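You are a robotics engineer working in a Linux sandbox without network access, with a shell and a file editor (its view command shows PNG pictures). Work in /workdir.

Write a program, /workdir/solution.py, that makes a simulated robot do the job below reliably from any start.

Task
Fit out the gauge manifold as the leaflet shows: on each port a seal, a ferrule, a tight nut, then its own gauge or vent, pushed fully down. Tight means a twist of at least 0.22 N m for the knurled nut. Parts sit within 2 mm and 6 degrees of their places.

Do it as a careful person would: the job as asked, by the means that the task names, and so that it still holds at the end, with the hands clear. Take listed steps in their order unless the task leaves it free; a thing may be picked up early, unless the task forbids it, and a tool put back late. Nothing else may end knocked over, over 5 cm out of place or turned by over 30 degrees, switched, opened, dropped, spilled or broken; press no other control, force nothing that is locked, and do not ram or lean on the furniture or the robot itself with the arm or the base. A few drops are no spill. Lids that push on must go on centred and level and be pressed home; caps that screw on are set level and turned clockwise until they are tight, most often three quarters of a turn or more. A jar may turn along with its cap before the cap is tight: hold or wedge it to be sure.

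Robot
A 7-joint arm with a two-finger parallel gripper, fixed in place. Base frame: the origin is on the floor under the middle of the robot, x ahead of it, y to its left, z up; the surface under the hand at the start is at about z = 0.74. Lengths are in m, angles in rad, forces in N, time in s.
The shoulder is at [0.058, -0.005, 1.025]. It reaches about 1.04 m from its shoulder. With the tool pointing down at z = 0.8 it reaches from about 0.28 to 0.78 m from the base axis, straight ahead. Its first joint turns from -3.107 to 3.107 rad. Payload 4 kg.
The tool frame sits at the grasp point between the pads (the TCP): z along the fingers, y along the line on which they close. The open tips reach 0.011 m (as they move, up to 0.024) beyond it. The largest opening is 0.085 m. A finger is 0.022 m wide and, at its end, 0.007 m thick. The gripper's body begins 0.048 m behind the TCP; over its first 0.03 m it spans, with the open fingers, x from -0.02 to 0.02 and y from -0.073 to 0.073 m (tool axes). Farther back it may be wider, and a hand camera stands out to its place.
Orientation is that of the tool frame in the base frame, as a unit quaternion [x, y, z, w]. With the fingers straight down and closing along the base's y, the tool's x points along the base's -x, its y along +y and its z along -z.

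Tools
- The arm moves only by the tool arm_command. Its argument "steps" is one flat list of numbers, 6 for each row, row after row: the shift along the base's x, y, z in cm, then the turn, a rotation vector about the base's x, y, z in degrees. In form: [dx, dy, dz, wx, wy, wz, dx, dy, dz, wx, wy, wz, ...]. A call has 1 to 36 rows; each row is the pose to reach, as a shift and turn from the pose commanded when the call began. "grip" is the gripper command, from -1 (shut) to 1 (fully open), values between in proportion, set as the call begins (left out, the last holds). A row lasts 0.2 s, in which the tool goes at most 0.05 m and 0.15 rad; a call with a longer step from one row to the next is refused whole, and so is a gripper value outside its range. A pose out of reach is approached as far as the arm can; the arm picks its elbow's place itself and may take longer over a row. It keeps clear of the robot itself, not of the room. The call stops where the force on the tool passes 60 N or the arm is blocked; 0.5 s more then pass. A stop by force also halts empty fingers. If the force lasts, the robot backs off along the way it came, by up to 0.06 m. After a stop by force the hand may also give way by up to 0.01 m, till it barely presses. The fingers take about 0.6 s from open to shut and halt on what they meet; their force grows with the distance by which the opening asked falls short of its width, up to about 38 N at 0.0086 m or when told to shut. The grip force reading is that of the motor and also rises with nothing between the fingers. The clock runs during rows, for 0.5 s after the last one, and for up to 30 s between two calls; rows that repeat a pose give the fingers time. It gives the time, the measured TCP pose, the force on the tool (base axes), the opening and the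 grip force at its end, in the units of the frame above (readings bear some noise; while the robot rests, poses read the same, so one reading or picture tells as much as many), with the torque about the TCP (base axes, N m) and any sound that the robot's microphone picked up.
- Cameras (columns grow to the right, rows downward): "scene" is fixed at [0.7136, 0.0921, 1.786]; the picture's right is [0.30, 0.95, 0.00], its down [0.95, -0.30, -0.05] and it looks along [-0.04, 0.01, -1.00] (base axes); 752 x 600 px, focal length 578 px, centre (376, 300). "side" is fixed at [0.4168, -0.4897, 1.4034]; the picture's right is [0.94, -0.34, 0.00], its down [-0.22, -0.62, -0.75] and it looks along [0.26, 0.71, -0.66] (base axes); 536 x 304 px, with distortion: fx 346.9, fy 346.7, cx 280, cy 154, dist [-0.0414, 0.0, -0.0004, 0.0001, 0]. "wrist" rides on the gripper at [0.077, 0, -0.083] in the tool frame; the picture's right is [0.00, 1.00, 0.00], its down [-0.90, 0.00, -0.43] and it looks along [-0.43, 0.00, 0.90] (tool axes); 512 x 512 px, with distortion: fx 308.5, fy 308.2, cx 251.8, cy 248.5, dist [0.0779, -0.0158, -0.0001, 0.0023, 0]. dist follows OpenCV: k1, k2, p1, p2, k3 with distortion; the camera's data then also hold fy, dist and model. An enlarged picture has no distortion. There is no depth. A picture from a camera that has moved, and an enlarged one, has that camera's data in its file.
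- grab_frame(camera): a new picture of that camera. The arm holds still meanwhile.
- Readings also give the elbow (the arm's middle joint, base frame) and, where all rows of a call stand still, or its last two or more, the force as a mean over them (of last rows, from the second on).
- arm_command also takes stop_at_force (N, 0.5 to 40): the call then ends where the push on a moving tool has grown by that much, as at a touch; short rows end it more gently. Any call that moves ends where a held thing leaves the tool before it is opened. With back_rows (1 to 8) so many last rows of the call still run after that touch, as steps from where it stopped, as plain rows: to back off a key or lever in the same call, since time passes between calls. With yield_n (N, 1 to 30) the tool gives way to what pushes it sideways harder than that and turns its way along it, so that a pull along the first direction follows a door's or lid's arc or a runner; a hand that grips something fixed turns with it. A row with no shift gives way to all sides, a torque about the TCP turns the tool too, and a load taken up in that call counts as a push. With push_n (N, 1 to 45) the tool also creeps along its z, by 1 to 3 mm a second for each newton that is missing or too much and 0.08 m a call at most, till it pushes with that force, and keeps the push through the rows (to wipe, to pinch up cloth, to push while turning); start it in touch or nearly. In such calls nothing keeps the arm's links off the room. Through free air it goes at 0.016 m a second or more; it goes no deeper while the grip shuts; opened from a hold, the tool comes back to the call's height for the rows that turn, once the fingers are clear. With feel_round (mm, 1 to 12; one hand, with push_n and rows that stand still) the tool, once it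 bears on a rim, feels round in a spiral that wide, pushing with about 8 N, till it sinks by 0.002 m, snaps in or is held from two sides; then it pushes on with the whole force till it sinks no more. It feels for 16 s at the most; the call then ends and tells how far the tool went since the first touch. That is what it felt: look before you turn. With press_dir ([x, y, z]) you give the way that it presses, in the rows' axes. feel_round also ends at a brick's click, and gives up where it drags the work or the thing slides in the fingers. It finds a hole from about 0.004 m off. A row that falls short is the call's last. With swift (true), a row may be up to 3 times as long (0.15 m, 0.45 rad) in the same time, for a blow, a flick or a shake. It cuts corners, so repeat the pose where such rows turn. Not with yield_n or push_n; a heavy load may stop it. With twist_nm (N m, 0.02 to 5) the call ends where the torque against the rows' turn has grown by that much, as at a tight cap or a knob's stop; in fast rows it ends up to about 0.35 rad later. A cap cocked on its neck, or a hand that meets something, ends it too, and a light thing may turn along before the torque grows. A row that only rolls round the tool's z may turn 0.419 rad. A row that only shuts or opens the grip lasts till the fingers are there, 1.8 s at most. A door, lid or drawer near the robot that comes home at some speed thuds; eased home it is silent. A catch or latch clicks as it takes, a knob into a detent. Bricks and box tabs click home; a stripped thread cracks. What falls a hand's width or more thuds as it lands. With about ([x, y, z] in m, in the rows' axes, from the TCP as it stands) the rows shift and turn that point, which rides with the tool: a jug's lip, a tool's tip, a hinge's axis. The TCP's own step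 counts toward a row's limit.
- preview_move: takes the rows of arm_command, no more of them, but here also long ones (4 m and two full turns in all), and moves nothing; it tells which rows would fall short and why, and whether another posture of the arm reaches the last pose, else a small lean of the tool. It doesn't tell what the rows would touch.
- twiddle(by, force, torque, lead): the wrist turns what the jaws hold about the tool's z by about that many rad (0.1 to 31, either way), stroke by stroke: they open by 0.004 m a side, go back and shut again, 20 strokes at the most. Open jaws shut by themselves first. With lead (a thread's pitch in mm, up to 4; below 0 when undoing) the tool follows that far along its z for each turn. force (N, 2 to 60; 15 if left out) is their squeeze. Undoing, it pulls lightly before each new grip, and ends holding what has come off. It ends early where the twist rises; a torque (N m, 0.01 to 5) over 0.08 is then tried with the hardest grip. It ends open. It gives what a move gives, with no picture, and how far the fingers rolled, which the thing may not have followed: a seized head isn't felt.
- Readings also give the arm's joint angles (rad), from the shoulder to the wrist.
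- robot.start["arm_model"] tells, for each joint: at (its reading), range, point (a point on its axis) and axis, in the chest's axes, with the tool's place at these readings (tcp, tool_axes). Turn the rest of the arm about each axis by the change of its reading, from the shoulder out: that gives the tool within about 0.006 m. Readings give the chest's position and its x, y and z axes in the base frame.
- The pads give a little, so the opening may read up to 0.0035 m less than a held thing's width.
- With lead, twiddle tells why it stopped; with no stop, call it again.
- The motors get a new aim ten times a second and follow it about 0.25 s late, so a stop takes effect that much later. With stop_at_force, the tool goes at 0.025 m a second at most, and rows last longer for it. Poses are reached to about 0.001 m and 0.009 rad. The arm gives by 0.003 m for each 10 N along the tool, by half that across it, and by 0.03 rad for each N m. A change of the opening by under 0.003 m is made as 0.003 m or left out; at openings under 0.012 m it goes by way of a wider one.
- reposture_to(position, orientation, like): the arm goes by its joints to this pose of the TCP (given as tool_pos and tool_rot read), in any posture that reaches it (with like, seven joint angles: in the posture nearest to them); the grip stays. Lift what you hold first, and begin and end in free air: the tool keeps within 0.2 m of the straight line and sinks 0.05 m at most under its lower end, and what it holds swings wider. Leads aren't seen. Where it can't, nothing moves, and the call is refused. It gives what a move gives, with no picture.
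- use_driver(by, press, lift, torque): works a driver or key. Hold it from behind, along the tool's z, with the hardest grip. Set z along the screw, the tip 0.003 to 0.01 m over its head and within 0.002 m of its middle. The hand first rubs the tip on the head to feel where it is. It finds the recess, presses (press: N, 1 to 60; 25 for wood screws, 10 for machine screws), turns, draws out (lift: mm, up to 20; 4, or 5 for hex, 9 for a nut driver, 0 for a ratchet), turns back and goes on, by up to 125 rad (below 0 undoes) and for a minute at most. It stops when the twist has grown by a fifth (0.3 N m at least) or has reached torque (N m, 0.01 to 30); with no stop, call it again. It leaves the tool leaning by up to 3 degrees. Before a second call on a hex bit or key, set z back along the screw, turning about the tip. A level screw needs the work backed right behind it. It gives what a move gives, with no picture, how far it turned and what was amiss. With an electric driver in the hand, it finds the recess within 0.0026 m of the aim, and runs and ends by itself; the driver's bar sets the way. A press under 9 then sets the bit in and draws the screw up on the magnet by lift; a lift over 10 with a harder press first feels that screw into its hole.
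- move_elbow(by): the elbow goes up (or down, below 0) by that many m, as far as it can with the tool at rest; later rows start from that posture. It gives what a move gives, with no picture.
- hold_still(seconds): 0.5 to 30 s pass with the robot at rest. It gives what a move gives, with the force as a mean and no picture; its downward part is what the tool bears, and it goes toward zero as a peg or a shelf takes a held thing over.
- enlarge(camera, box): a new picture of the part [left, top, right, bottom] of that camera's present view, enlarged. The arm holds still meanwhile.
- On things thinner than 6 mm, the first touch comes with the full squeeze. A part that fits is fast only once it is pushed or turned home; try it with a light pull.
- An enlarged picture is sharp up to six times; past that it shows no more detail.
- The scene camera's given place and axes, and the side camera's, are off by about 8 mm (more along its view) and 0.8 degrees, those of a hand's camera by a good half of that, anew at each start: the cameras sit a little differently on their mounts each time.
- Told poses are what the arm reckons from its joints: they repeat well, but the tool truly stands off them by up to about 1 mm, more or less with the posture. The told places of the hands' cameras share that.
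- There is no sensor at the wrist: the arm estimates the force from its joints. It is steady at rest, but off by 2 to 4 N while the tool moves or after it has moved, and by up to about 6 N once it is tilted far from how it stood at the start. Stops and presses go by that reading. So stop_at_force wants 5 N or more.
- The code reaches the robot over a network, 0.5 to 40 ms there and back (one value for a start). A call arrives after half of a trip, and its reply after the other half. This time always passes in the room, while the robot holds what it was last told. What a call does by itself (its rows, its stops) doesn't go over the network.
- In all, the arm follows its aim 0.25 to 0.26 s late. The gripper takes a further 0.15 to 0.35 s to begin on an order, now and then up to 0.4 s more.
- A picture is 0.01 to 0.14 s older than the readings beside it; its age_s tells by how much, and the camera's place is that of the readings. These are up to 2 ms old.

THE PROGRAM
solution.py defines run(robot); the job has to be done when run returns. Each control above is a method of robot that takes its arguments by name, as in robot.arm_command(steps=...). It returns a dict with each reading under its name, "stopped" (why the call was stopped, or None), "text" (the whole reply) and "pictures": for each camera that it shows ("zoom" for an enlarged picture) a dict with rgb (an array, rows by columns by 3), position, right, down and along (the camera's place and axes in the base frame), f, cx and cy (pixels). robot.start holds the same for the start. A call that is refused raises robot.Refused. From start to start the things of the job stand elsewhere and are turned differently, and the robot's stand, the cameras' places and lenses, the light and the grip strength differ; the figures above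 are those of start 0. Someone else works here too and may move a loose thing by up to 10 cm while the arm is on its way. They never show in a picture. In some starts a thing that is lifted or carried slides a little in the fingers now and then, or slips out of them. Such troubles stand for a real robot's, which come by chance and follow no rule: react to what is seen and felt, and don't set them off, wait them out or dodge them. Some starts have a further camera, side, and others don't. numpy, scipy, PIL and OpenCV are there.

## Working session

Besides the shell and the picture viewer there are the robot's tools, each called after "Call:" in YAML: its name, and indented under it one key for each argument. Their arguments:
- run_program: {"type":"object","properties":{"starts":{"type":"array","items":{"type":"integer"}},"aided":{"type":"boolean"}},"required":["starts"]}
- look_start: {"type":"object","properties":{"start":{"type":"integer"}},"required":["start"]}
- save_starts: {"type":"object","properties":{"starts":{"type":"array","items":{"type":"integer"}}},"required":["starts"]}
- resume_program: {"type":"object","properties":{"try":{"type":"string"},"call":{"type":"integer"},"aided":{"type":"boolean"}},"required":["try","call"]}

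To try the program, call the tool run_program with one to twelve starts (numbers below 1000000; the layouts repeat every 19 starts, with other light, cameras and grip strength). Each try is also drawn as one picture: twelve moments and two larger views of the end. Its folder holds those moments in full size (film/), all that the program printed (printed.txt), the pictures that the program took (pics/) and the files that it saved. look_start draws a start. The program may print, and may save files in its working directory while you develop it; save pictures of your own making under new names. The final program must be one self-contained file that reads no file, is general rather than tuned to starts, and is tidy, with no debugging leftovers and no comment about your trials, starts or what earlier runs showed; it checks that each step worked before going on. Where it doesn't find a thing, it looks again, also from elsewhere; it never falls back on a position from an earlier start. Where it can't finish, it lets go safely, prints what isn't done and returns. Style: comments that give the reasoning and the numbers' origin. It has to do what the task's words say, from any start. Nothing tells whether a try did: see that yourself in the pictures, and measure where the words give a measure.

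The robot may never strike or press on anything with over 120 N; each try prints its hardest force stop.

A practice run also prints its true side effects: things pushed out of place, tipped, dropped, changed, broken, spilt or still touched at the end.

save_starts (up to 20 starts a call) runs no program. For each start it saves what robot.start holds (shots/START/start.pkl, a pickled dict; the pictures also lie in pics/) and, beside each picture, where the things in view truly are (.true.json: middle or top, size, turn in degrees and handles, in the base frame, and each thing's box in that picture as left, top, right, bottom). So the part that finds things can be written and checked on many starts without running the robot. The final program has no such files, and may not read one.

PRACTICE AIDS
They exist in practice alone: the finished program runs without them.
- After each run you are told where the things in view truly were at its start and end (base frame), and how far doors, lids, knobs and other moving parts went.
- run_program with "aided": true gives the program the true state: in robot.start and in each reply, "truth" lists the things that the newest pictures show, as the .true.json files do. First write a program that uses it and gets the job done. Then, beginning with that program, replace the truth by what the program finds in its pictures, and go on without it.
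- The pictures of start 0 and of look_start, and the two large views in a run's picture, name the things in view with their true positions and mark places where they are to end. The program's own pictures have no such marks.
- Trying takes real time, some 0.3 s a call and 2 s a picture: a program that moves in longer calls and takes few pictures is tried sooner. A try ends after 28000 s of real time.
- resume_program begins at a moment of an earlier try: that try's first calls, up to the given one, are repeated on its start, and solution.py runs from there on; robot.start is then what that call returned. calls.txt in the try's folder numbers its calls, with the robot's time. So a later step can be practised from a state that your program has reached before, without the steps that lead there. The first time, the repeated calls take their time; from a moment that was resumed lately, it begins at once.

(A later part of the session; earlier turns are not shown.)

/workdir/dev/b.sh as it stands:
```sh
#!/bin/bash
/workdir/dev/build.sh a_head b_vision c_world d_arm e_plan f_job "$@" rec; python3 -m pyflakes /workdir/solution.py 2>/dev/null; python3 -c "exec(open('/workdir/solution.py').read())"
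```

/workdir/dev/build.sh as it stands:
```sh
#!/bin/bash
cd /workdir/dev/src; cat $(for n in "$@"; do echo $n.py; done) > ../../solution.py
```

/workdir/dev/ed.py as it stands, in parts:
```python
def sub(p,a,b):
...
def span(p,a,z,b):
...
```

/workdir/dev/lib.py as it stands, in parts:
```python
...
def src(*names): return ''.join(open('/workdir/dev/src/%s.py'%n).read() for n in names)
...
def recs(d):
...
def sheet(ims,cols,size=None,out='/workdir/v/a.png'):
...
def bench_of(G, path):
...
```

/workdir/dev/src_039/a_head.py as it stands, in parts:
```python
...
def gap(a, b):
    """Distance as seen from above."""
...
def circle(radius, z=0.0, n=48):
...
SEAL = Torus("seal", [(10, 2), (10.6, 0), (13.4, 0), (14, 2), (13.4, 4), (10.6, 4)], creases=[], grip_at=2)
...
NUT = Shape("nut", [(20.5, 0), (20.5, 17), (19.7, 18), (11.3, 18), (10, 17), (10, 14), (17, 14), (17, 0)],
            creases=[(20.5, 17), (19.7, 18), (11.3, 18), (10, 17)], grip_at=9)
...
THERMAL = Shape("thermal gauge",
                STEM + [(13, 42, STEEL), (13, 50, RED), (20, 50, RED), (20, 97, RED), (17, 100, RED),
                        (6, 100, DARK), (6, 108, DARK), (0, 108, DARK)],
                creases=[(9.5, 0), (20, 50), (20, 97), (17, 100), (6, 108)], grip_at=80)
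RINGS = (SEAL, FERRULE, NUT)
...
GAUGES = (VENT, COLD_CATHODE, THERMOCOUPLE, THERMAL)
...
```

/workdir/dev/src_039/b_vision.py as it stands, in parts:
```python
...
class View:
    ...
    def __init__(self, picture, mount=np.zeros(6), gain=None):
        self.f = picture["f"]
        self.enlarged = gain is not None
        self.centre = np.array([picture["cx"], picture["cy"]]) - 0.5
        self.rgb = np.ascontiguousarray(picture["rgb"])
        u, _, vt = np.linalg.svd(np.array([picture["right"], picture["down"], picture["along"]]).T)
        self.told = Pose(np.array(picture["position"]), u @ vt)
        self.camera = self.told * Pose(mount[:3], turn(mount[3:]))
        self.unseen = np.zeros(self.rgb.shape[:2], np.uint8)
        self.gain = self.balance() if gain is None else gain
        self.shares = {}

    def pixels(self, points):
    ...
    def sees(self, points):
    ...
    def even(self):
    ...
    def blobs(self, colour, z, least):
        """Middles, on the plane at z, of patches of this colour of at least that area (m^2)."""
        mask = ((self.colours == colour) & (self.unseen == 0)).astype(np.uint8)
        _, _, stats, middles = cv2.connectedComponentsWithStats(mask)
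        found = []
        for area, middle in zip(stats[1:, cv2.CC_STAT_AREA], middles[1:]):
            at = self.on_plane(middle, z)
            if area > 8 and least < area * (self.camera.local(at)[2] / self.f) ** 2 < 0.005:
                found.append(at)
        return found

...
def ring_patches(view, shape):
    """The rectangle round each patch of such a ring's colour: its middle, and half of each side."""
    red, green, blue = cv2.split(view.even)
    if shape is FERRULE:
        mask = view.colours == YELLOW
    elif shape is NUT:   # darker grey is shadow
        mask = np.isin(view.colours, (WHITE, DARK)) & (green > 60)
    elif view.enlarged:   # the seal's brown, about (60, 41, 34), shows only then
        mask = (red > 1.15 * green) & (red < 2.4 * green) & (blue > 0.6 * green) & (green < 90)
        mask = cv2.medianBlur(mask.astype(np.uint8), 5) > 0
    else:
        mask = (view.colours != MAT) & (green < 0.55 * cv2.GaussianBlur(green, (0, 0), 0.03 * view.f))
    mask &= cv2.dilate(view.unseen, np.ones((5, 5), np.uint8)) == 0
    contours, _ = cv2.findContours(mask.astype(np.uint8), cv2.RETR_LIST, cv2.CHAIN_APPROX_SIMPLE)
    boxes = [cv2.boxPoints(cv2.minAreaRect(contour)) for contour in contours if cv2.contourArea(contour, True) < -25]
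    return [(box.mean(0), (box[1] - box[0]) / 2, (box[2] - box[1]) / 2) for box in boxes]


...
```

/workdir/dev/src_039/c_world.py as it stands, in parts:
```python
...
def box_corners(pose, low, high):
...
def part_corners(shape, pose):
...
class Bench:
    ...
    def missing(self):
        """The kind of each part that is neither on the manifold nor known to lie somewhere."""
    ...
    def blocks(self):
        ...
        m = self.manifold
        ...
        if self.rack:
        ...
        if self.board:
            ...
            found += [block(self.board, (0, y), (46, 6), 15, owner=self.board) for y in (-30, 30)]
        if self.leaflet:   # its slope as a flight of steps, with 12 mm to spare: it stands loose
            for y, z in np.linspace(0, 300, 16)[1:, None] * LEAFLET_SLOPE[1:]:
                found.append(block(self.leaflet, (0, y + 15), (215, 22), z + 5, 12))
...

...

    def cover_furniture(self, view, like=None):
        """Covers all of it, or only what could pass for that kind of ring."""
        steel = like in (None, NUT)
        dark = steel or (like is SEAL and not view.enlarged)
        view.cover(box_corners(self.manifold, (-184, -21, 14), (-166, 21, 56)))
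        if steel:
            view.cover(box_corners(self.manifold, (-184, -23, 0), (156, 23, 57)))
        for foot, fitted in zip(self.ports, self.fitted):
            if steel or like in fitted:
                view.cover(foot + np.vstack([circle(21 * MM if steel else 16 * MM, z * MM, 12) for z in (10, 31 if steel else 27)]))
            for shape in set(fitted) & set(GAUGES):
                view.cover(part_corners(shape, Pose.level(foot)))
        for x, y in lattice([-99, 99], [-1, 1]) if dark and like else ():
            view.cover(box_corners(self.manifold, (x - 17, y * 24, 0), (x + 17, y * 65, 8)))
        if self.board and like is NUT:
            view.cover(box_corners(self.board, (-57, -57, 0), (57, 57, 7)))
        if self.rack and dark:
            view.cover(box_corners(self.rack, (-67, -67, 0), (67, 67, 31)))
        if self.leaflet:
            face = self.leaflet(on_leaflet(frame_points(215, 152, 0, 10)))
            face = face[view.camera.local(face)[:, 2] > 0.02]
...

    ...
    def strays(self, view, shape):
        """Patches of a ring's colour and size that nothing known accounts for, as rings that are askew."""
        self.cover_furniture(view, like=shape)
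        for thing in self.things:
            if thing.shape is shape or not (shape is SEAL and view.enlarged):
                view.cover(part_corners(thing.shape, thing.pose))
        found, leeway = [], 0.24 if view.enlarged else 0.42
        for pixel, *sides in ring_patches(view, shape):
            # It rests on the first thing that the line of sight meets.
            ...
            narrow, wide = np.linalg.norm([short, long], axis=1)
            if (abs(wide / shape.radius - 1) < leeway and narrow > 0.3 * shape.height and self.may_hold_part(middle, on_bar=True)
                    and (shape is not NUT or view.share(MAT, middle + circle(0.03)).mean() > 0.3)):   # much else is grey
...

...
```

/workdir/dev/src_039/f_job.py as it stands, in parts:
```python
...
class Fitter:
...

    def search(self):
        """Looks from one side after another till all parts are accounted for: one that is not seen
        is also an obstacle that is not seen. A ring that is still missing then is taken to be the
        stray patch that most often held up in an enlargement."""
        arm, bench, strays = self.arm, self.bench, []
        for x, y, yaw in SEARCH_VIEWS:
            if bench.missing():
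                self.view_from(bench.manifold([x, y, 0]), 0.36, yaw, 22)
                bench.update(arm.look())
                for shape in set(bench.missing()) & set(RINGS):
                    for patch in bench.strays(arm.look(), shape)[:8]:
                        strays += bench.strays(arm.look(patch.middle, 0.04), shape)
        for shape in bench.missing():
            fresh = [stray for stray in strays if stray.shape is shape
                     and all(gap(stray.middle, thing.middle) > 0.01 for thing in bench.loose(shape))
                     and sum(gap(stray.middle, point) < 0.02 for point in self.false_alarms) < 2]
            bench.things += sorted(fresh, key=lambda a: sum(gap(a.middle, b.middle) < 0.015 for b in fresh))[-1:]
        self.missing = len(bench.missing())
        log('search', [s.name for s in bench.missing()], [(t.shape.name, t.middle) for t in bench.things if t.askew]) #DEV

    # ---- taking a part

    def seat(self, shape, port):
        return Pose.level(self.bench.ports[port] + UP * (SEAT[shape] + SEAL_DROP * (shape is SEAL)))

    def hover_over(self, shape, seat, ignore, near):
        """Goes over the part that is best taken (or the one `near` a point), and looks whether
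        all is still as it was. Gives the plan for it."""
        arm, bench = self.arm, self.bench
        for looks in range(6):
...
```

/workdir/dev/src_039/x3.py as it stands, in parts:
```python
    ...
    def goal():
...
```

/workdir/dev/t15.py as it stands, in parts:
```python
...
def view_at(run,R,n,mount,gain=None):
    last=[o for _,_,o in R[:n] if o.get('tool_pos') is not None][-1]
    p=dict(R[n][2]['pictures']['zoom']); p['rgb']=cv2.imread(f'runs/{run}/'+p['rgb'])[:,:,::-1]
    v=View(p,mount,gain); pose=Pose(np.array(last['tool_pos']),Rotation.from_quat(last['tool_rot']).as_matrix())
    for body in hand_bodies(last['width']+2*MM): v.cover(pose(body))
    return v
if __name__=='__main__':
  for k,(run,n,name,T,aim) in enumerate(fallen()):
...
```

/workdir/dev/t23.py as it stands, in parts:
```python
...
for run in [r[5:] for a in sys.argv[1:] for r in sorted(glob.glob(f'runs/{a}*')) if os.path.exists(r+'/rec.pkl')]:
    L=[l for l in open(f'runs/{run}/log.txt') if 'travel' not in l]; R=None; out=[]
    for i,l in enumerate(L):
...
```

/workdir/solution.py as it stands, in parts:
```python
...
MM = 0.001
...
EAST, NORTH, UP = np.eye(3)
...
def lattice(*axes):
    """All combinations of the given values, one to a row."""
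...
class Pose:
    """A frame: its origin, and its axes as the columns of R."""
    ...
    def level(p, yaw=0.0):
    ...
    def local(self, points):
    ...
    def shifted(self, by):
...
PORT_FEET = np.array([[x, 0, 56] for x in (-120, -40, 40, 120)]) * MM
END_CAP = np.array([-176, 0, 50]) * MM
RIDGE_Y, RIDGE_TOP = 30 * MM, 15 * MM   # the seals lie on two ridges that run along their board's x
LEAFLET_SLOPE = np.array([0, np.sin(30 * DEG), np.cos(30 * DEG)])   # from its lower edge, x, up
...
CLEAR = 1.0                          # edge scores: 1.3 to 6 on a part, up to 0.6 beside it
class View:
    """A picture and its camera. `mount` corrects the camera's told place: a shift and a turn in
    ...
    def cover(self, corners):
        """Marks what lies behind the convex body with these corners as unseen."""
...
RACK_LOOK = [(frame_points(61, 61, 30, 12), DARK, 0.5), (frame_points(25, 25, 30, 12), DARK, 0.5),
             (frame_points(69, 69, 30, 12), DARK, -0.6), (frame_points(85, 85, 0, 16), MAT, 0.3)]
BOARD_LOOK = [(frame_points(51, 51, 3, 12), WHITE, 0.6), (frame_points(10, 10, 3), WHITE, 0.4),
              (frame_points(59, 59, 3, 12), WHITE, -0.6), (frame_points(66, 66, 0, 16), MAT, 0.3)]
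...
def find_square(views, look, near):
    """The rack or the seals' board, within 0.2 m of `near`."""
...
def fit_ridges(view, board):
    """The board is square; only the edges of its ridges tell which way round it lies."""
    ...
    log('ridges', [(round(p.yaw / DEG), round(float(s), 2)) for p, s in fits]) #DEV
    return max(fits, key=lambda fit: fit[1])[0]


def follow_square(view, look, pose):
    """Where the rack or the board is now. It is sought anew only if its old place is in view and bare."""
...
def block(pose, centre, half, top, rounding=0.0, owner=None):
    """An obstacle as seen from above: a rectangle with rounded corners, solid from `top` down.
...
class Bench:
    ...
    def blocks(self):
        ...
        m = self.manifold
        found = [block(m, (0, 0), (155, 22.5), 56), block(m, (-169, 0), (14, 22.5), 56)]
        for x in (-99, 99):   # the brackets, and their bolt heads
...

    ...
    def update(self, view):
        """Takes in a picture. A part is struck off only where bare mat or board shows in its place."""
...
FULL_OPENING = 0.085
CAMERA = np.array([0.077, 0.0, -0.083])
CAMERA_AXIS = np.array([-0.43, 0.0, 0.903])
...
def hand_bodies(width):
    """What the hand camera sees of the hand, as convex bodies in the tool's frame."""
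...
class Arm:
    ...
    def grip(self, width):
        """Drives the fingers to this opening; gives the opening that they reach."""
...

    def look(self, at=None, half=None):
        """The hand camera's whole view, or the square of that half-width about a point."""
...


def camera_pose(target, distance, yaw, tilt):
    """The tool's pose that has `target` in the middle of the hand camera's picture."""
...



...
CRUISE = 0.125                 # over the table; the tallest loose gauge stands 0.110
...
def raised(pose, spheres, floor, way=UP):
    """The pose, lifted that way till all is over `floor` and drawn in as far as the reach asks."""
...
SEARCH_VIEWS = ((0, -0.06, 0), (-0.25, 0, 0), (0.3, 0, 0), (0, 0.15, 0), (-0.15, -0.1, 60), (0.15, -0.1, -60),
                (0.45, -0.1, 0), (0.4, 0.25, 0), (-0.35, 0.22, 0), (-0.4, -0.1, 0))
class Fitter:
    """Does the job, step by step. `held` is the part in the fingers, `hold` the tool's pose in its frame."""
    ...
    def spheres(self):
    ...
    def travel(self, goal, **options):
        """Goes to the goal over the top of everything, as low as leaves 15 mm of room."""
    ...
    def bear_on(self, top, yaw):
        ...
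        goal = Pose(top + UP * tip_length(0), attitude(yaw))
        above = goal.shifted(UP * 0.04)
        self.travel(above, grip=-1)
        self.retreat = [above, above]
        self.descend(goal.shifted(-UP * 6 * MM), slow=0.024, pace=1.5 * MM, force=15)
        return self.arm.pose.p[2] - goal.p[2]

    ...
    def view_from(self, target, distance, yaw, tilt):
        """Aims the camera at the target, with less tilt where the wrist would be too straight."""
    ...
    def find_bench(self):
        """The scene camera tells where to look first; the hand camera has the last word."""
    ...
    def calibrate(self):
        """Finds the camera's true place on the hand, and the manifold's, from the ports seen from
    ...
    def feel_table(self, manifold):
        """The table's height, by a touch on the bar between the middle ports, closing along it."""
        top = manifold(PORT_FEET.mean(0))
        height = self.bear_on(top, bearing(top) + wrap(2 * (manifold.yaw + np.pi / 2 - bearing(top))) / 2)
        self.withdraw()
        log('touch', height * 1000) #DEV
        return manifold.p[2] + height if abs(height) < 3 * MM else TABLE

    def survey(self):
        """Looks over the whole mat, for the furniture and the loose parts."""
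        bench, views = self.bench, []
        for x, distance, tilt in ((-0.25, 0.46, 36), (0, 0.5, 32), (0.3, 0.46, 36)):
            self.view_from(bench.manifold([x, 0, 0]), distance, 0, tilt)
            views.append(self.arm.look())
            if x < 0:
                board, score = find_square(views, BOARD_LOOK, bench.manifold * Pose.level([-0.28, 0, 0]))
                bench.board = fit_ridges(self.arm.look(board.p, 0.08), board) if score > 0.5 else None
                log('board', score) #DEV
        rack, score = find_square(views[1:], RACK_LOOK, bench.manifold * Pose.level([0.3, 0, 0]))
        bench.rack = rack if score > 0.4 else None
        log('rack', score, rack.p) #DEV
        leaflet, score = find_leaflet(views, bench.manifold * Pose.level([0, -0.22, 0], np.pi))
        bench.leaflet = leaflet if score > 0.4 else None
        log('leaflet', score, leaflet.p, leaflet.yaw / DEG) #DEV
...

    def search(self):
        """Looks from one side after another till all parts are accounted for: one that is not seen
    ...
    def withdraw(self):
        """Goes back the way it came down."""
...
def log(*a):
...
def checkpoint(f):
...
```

View /workdir/v/a.png

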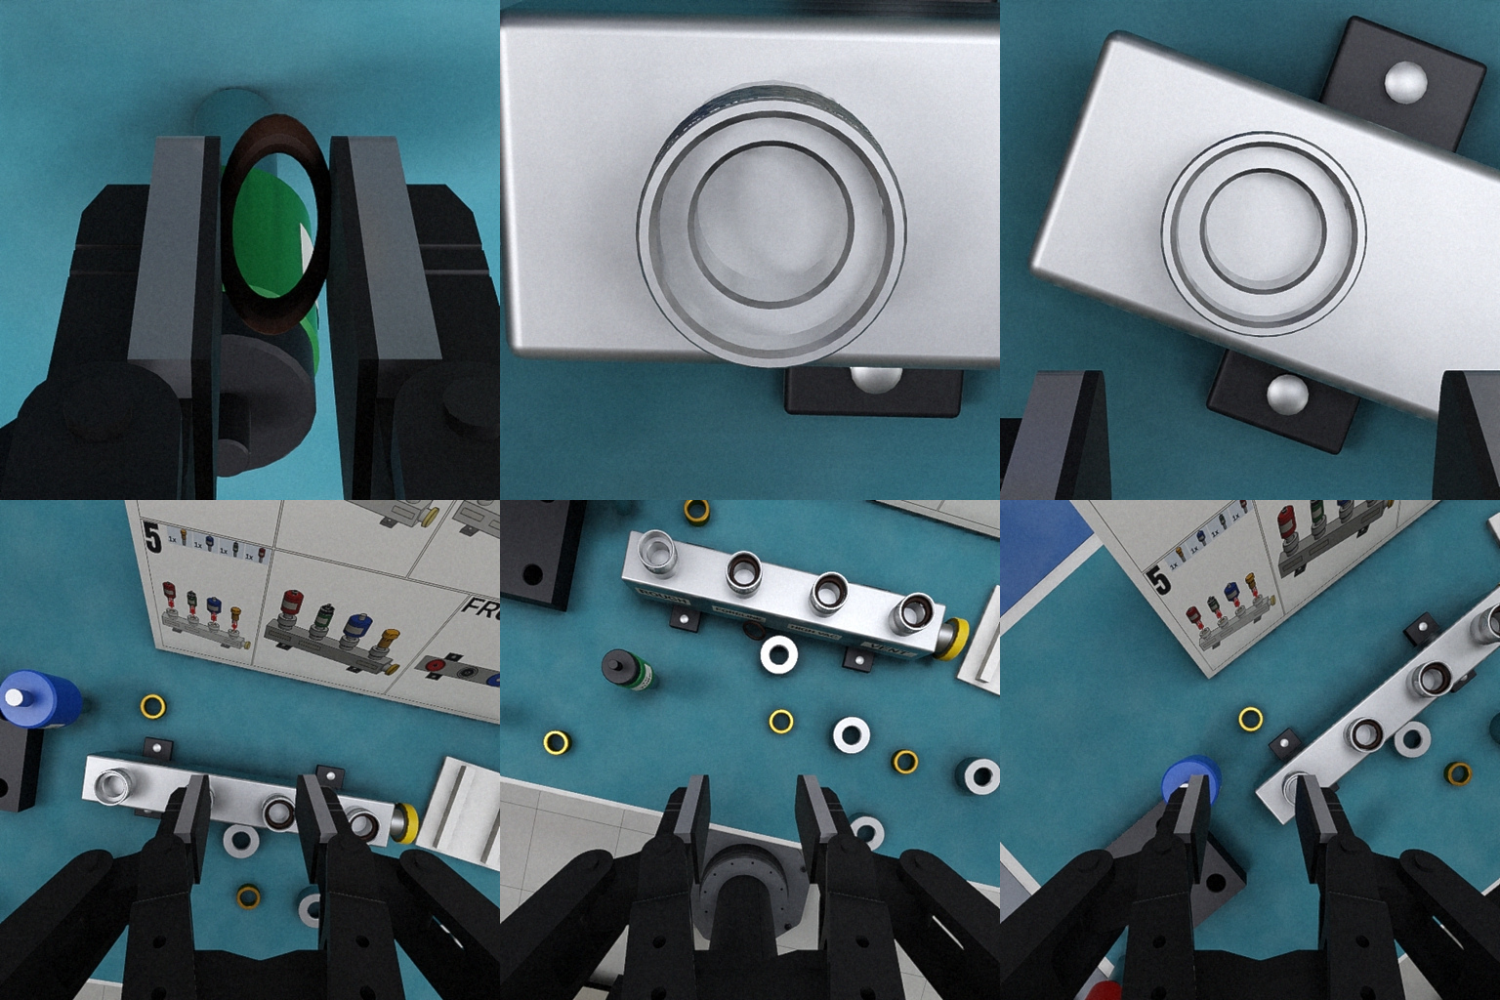

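```bash
cd /workdir; cat dev/ed.py dev/b.sh dev/r.sh dev/src/x11.py; python3 - <<'E'
import sys; sys.path.insert(0,'dev')
from ed import *
sub('a_head',"END_CAP = np.array([-176, 0, 50]) * MM\n","BAR_TOP = 52 * MM\nEND_CAP = np.array([-176, 0, 50]) * MM\n")
sub('c_world',"block(m, (0, 0), (155, 22.5), 56), block(m, (-169, 0)","block(m, (0, 0), (155, 22.5), BAR_TOP / MM), block(m, (-169, 0)")
sub('f_job',"""        above = goal.shifted(UP * 0.04)
        self.travel(above, grip=-1)
        self.retreat = [above, above]
""","""        above = goal.shifted(UP * 0.04)
        self.travel(above, grip=-1)
        self.retreat = [above, raised(above, self.spheres(), self.bench.table + CRUISE)]
""")
sub('f_job',"""        top = manifold(PORT_FEET.mean(0))
""","""        top = manifold(UP * BAR_TOP)
""")
sub('f_job',"""        self.withdraw()
        log('touch', height * 1000) #DEV
""","""        self.withdraw()
        self.arm.grip(FULL_OPENING)   # shut fingers hide the middle of the picture
        log('touch', height * 1000) #DEV
""")
span('f_job','        bench, views = self.bench, []\n        for x, distance, tilt in ((-0.25','        rack, score = find_square(views[1:]','''        bench, views = self.bench, []
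        for y in (0, 0.1, -0.1):   # much is white and square, but only the seals' board has ridges
            self.view_from(bench.manifold([-0.25, y, 0]), 0.46, 0, 36)
            views.append(self.arm.look())
            board, _ = find_square(views[-1:], BOARD_LOOK, bench.manifold * Pose.level([-0.28, 0, 0]))
            board, score = fit_ridges(self.arm.look(board.p, 0.08), board)
            if score > CLEAR:
                bench.board = board
                break
        for x, distance, tilt in ((0, 0.5, 32), (0.3, 0.46, 36)):
            self.view_from(bench.manifold([x, 0, 0]), distance, 0, tilt)
            views.append(self.arm.look())
''')
sub('f_job',"find_square(views[1:], RACK_LOOK","find_square(views[-2:], RACK_LOOK")
sub('b_vision',"    return max(fits, key=lambda fit: fit[1])[0]\n\n\ndef follow_square","    return max(fits, key=lambda fit: fit[1])\n\n\ndef follow_square")
span('d_arm','    def look(self, at=None, half=None):','def camera_pose','''    def picture(self, u, v, size):
        """The square of the hand camera's view that reaches `size` pixels each way from (u, v)."""
        left, top = int(u - size), int(v - size)
        reply = self.robot.enlarge(camera="wrist", box=[left, top, left + int(2 * size), top + int(2 * size)])
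        view = View(reply["pictures"]["zoom"], self.mount, self.gain if size < 256 else None)
        self.gain = view.gain
        for body in hand_bodies(self.width + 2 * MM):
            view.cover(self.pose(body))
        return view

    def look(self, at=None, half=None):
        """The whole view, or the square of that half-width about a point."""
        if at is None:
            return self.picture(256, 256, 256)
        seen = self.pose.local(at) - CAMERA
        depth = max(seen @ CAMERA_AXIS, 0.03)
        size = np.clip(308.5 * half / depth, 43, 255)   # sharp up to six times
        u, v = 308.5 * np.array([seen[1], seen @ np.cross(CAMERA_AXIS, NORTH)]) / depth + (252, 248)
        return self.picture(*np.clip([u, v], size, 512 - size), size)

    def tiles(self):
        """The view ahead of the hand in enlargements, which overlap by more than a ring's width."""
        return [self.picture(u, v, 100) for u, v in lattice([100, 256, 412], [100, 256])]


''')
E
cat > dev/src/x12.py <<'E'

def _work(self):
    if self.bench is None:
        self.find_bench(); self.calibrate(); self.survey(); self.search()
    checkpoint(self)
    for x, y, yaw in SEARCH_VIEWS:
        self.view_from(self.bench.manifold([x, y, 0]), 0.36, yaw, 22)
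        self.bench.update(self.arm.look()); log('tiles'); checkpoint(self)
        self.arm.tiles()
Fitter.work = _work
E
ls runs/039_start72/state*; dev/b.sh x12; python3 -c "import ast;ast.parse(open('solution.py').read())"
```

```text
def sub(p,a,b):
    p='/workdir/dev/src/'+p+'.py'; s=open(p).read(); assert s.count(a)==1,(p,a,s.count(a)); open(p,'w').write(s.replace(a,b))
def span(p,a,z,b):
    p='/workdir/dev/src/'+p+'.py'; s=open(p).read(); assert s.count(a)==1,(p,a,s.count(a)); i=s.index(a); j=s.index(z,i) if z else len(s); open(p,'w').write(s[:i]+b+s[j:])
#!/bin/bash
/workdir/dev/build.sh a_head b_vision c_world d_arm e_plan f_job "$@" rec; python3 -m pyflakes /workdir/solution.py 2>/dev/null; python3 -c "exec(open('/workdir/solution.py').read())"
#!/bin/bash
# r.sh statefile [extra sources]
st=$1; shift; /workdir/dev/b.sh "$@"; echo "STATE = $(cat $st)" >> /workdir/solution.py
_take = Fitter.take
def _dropping_take(f, shape, seat, ignore=(), near=None):
    rng = f.__dict__.setdefault('rng', np.random.default_rng(int(f.robot.start['pictures']['scene']['rgb'].sum())))
    count = f.__dict__.setdefault('dropped', {})
    _take(f, shape, seat, ignore, near)
    key = shape if shape in RINGS else 'gauge'
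    if ignore and count.get(key, 0) < (2 if shape in RINGS else 1) and rng.random() < (0.5 if shape in RINGS else 0.2):
        count[key] = count.get(key, 0) + 1
        arm = f.arm; share = rng.choice([0, 0.3, 0.6, 0.85]) if shape in RINGS else 0
        if share: f.travel(between(arm.pose, f.approach(seat, ignore).hover, share))
        if shape in GAUGES: arm.move(arm.pose.shifted(-UP * 0.05))
        log('TEST DROP', shape.name, share, arm.pose.p)
        arm.grip(open_width(shape) + 0.01); f.robot.hold_still(seconds=1); arm.grip(max(0, shut_width(shape) - 9 * MM))
        raise Trouble('test drop')
Fitter.take = _dropping_take
runs/039_start72/state_0053.txt
runs/039_start72/state_0070.txt
runs/039_start72/state_0087.txt
runs/039_start72/state_0106.txt
runs/039_start72/state_0354.txt
runs/039_start72/state_0371.txt
runs/039_start72/state_0388.txt
runs/039_start72/state_0405.txt
runs/039_start72/state_0422.txt
runs/039_start72/state_0457.txt
runs/039_start72/state_0474.txt
runs/039_start72/state_0509.txt
runs/039_start72/state_0528.txt
runs/039_start72/state_0563.txt
runs/039_start72/state_0583.txt
runs/039_start72/state_0603.txt
runs/039_start72/state_0623.txt
```

```bash
cd /workdir; dev/r.sh runs/039_start72/state_0354.txt x12; sed -n 119,124p runs/039_start72/calls.txt | cut -c1-150
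```

```text
119 186.3 s arm_command
120 187.4 s arm_command
121 189.4 s arm_command
122 191.2 s arm_command
123 191.2 s enlarge
124 192.2 s arm_command
```

Call:
resume_program:
  try: "039_start72"
  call: 121
  aided: true

```text
start 72: the program ran to its end; ended at 230 s after 82 calls; force stops 0; side effects: none; picture: runs/040_start72/film.png
truly, at the start (base frame, m): rubber seal middle [0.727, -0.2, 0.757], turned -99.0 degrees; brass ferrule middle [0.55, -0.07, 0.745], turned -33.0 degrees; thermal gauge middle [0.64, 0.527, 0.794], turned -82.0 degrees; rubber seal middle [0.736, -0.141, 0.757], turned -99.0 degrees; brass ferrule middle [0.563, 0.079, 0.745], turned -140.0 degrees; thermocouple gauge middle [0.576, 0.234, 0.793], turned -18.0 degrees; rubber seal middle [0.668, -0.191, 0.757], turned -99.0 degrees; brass ferrule middle [0.766, 0.221, 0.745], turned 42.0 degrees; cold cathode gauge middle [0.755, 0.302, 0.795], turned -104.0 degrees; rubber seal middle [0.677, -0.132, 0.757], turned -99.0 degrees; brass ferrule middle [0.483, 0.323, 0.745], turned -24.0 degrees; vent fitting middle [0.495, 0.424, 0.786], turned 6.0 degrees; knurled nut middle [0.461, -0.043, 0.749], turned 99.0 degrees; knurled nut middle [0.633, 0.099, 0.749], turned -66.0 degrees; knurled nut middle [0.553, -0.154, 0.749], turned 163.0 degrees; knurled nut middle [0.566, 0.001, 0.749], turned -30.0 degrees
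truly, at the end (base frame, m): rubber seal middle [0.685, 0.149, 0.811], turned -88.0 degrees; brass ferrule middle [0.55, -0.07, 0.745], turned -33.0 degrees; thermal gauge middle [0.64, 0.527, 0.794], turned -82.0 degrees; rubber seal middle [0.685, -0.01, 0.811], turned -100.0 degrees; brass ferrule middle [0.563, 0.079, 0.745], turned -140.0 degrees; thermocouple gauge middle [0.576, 0.234, 0.793], turned -18.0 degrees; rubber seal middle [0.685, 0.07, 0.811], turned -98.0 degrees; brass ferrule middle [0.766, 0.221, 0.745], turned 42.0 degrees; cold cathode gauge middle [0.755, 0.302, 0.795], turned -104.0 degrees; rubber seal middle [0.653, 0.132, 0.753], turned 77.0 degrees; brass ferrule middle [0.483, 0.323, 0.745], turned -24.0 degrees; vent fitting middle [0.495, 0.424, 0.786], turned 6.0 degrees; knurled nut middle [0.461, -0.043, 0.749], turned 99.0 degrees; knurled nut middle [0.633, 0.099, 0.749], turned -66.0 degrees; knurled nut middle [0.553, -0.154, 0.749], turned 163.0 degrees; knurled nut middle [0.566, 0.001, 0.749], turned -30.0 degrees
Not done on port 1 from the end cap: ferrule, nut, tightening, vent fitting
Not done on port 2 from the end cap: ferrule, nut, tightening, cold cathode gauge
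Not done on port 3 from the end cap: ferrule, nut, tightening, thermocouple gauge
Not done on port 4 from the end cap: seal, ferrule, nut, tightening, thermal gauge
calls 81 wall 60
```

```bash
cd /workdir; cat dev/t15.py; cat > dev/t26.py <<'E'
import sys; sys.path.insert(0,'dev')
from lib import *
exec(src('a_head','b_vision','c_world','d_arm','e_plan','f_job'))
def tiles_of(run):
    R=recs(run); out=[]
    for m in re.findall(r'\[(\d+)\] tiles',open(f'runs/{run}/log.txt').read()):
        n=int(m); b,mount=bench_of(globals(),f'runs/{run}/state_{n:04d}.txt')
        gain=View(R[n][2]['pictures']['zoom'],mount).gain
        o=R[n-1][2]; pose=Pose(np.array(o['tool_pos']),Rotation.from_quat(o['tool_rot']).as_matrix())
        for k in range(n+1,n+7):
            def mk(k=k,mount=mount,gain=gain,pose=pose,w=o['width']):
                v=View(R[k][2]['pictures']['zoom'],mount,gain)
                for body in hand_bodies(w+2*MM): v.cover(pose(body))
                return v
            out.append((k,b,mk))
    return out
import re
if __name__=='__main__':
    T=tiles_of(sys.argv[1]); ims=[]
    P=np.array(eval(sys.argv[2]))
    for k,b,mk in T:
        v=mk(); s=b.strays(v,SEAL); u=v.pixels(P)
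        print(k,[(t.middle,t.steep) for t in s]) if s else 0
        if (u>20).all() and (u<v.rgb.shape[0]-20).all() and v.sees(P):
            im=cv2.getRectSubPix((v.even[:,:,::-1]*1.6).clip(0,255).astype(np.uint8),(160,160),tuple(map(float,u))); im=cv2.resize(im,(400,400),interpolation=cv2.INTER_CUBIC); cv2.putText(im,str(k),(5,30),0,1,(255,255,255),2); ims.append(im)
    print(v.rgb.shape); sheet(ims,min(4,len(ims)))
E
python3 dev/t26.py 040_start72 "[0.653,0.132,0.753]"
```

```text
import sys; sys.path.insert(0,'dev')
from t14 import *
exec(src('a_head','b_vision','c_world','d_arm','e_plan'))
def log(*a):
    if a[0]=='polarity': print('   ',*a)
N={s.name:s for s in RINGS}
def view_at(run,R,n,mount,gain=None):
    last=[o for _,_,o in R[:n] if o.get('tool_pos') is not None][-1]
    p=dict(R[n][2]['pictures']['zoom']); p['rgb']=cv2.imread(f'runs/{run}/'+p['rgb'])[:,:,::-1]
    v=View(p,mount,gain); pose=Pose(np.array(last['tool_pos']),Rotation.from_quat(last['tool_rot']).as_matrix())
    for body in hand_bodies(last['width']+2*MM): v.cover(pose(body))
    return v
if __name__=='__main__':
  for k,(run,n,name,T,aim) in enumerate(fallen()):
    R=light(run); b,mount=bench_of(globals(),f'runs/{run}/state_{n-2:04d}.txt'); c=np.array(T['centre'])
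    w=view_at(run,R,n-2,mount); v=view_at(run,R,n,mount,w.gain)
    print(k,name,c,T['tilt'],T['yaw'])
    for tag,u in (('wide',w),('close',v)):
        S=b.strays(u,N[name]); print('   ',tag,[((s.pose.p-[c[0],c[1],0.74])*1000,round(s.pose.yaw/DEG),s.steep) for s in S])
    if name=='nut': upended(view_at(run,R,n,mount),Pose.level([c[0],c[1],0.74]))
12 [(array([0.653, 0.135, 0.742]), np.True_)]
20 [(array([0.615, 0.53 , 0.742]), np.True_), (array([0.649, 0.548, 0.742]), np.True_)]
29 [(array([0.656, 0.132, 0.742]), np.True_)]
54 [(array([0.647, 0.535, 0.742]), np.True_)]
(512, 512, 3)
```

View /workdir/v/a.png

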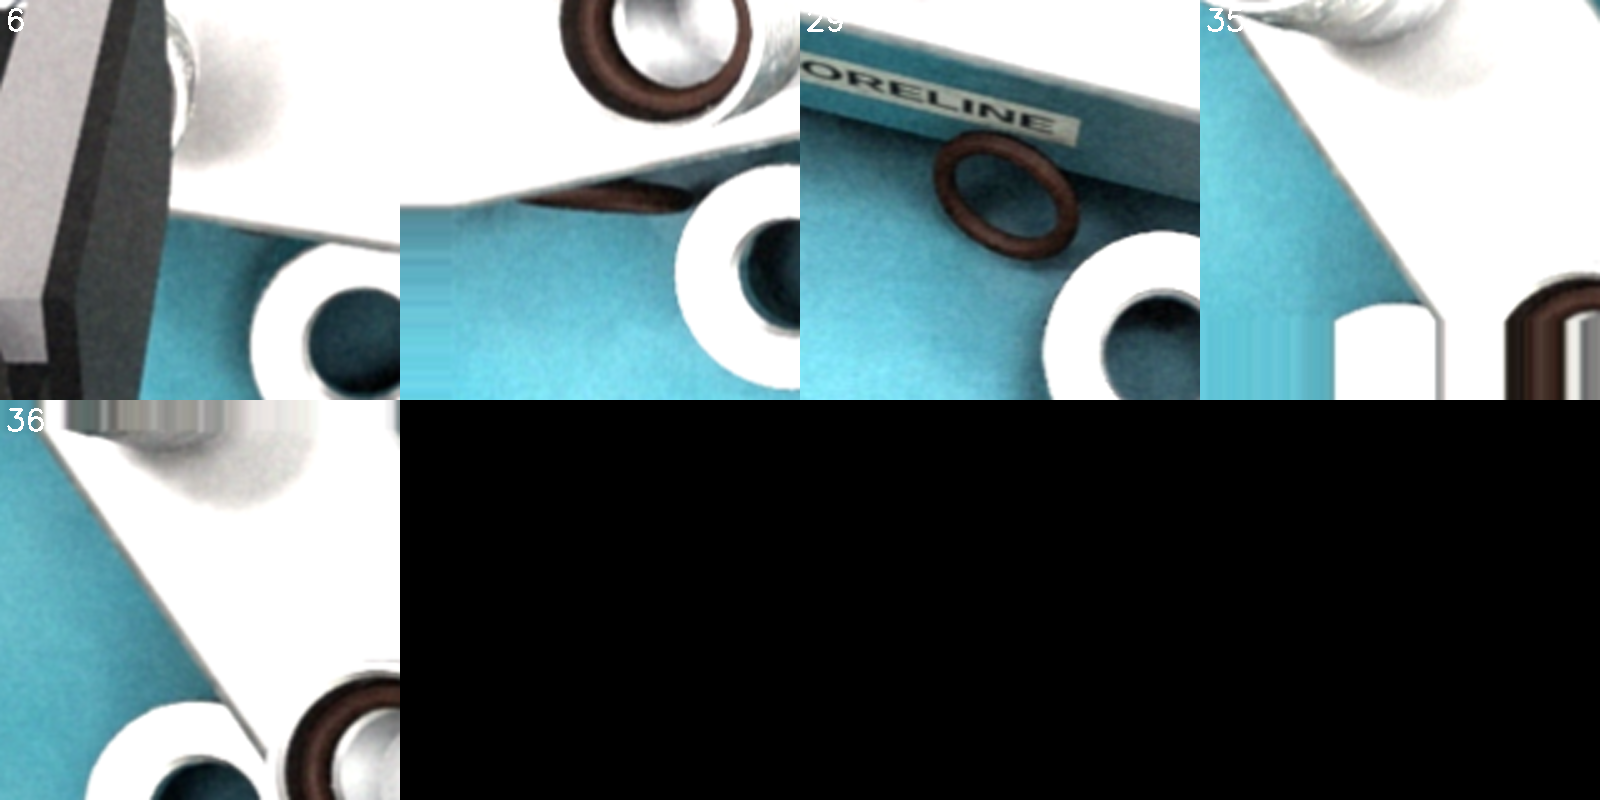

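```bash
cd /workdir; python3 - <<'E'
import sys; sys.path.insert(0,'dev')
from ed import *
sub('b_vision',"        self.enlarged = gain is not None\n","")
span('b_vision','    elif view.enlarged:   # the seal','    mask &= cv2.dilate','''    else:   # the seal's brown, about (60, 41, 34), shows only in enlargements
        mask = (red > 1.15 * green) & (red < 2.4 * green) & (blue > 0.6 * green) & (green < 90)
        mask = cv2.medianBlur(mask.astype(np.uint8), 5) > 0
''')
span('c_world','    def cover_furniture(self, view, like=None):','        if self.leaflet:\n            face','''    def cover_furniture(self, view, like=None):
        """Covers all of it, or only what could pass for that kind of ring."""
        grey = like in (None, NUT)
        view.cover(box_corners(self.manifold, (-184, -21, 14), (-166, 21, 56)))
        for foot, fitted in zip(self.ports, self.fitted):
            if grey or like in fitted:
                radius, top = (21, 31) if grey else (16, 27)
                view.cover(foot + np.vstack([circle(radius * MM, z * MM, 12) for z in (10, top)]))
            for shape in set(fitted) & set(GAUGES):
                view.cover(part_corners(shape, Pose.level(foot)))
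        if grey:
            view.cover(box_corners(self.manifold, (-184, -23, 0), (156, 23, 55)))
        if grey and self.rack:
            view.cover(box_corners(self.rack, (-67, -67, 0), (67, 67, 31)))
        if like is NUT:
            for x, y in lattice([-99, 99], [-1, 1]):
                view.cover(box_corners(self.manifold, (x - 17, y * 24, 0), (x + 17, y * 65, 8)))
            if self.board:
                view.cover(box_corners(self.board, (-57, -57, 0), (57, 57, 7)))
''')
sub('c_world','''        """Patches of a ring's colour and size that nothing known accounts for, as rings that are askew."""''','''        """Patches of a ring's colour and size in an enlargement that nothing known accounts for."""''')
sub('c_world',"            if thing.shape is shape or not (shape is SEAL and view.enlarged):\n","            if shape is not SEAL or thing.shape in (SEAL, THERMAL):   # red in the shade is brown\n")
sub('c_world',"        found, leeway = [], 0.24 if view.enlarged else 0.42\n","        found = []\n")
sub('c_world',"abs(wide / shape.radius - 1) < leeway","abs(wide / shape.radius - 1) < 0.24")
span('f_job','    def search(self):','    # ---- taking a part','''    def search(self):
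        """Looks from one side after another till all parts are accounted for: one that is not seen
        is also an obstacle that is not seen."""
        bench = self.bench
        for x, y, yaw in SEARCH_VIEWS:
            if bench.missing():
                self.view_from(bench.manifold([x, y, 0]), 0.36, yaw, 22)
                bench.update(self.arm.look())
        for shape in RINGS:
            if shape in bench.missing():
                bench.things += self.find_stray(shape)
        self.missing = len(bench.missing())
        log('search', [s.name for s in bench.missing()], [(t.shape.name, t.middle) for t in bench.things if t.askew]) #DEV

    def find_stray(self, shape):
        """A ring that lies askew is known only by its colour and size. Gives the first such patch
        that shows from two sides, or else any, in a list."""
        bench, earlier = self.bench, []
        for x, y, yaw in SEARCH_VIEWS:
            self.view_from(bench.manifold([x, y, 0]), 0.36, yaw, 22)
            strays = [stray for tile in self.arm.tiles() for stray in bench.strays(tile, shape)
                      if sum(gap(stray.middle, point) < 0.02 for point in self.false_alarms) < 2]
            for stray in strays:
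                if any(gap(stray.middle, other.middle) < 0.015 for other in earlier):
                    return [stray]
            earlier += strays
        return earlier[:1]

''')
E
grep -n "enlarged" dev/src/[a-f]_*.py; dev/b.sh x12
```

```text
dev/src/a_head.py:110:# All sizes were measured in enlarged pictures of the calibrated hand camera.
```

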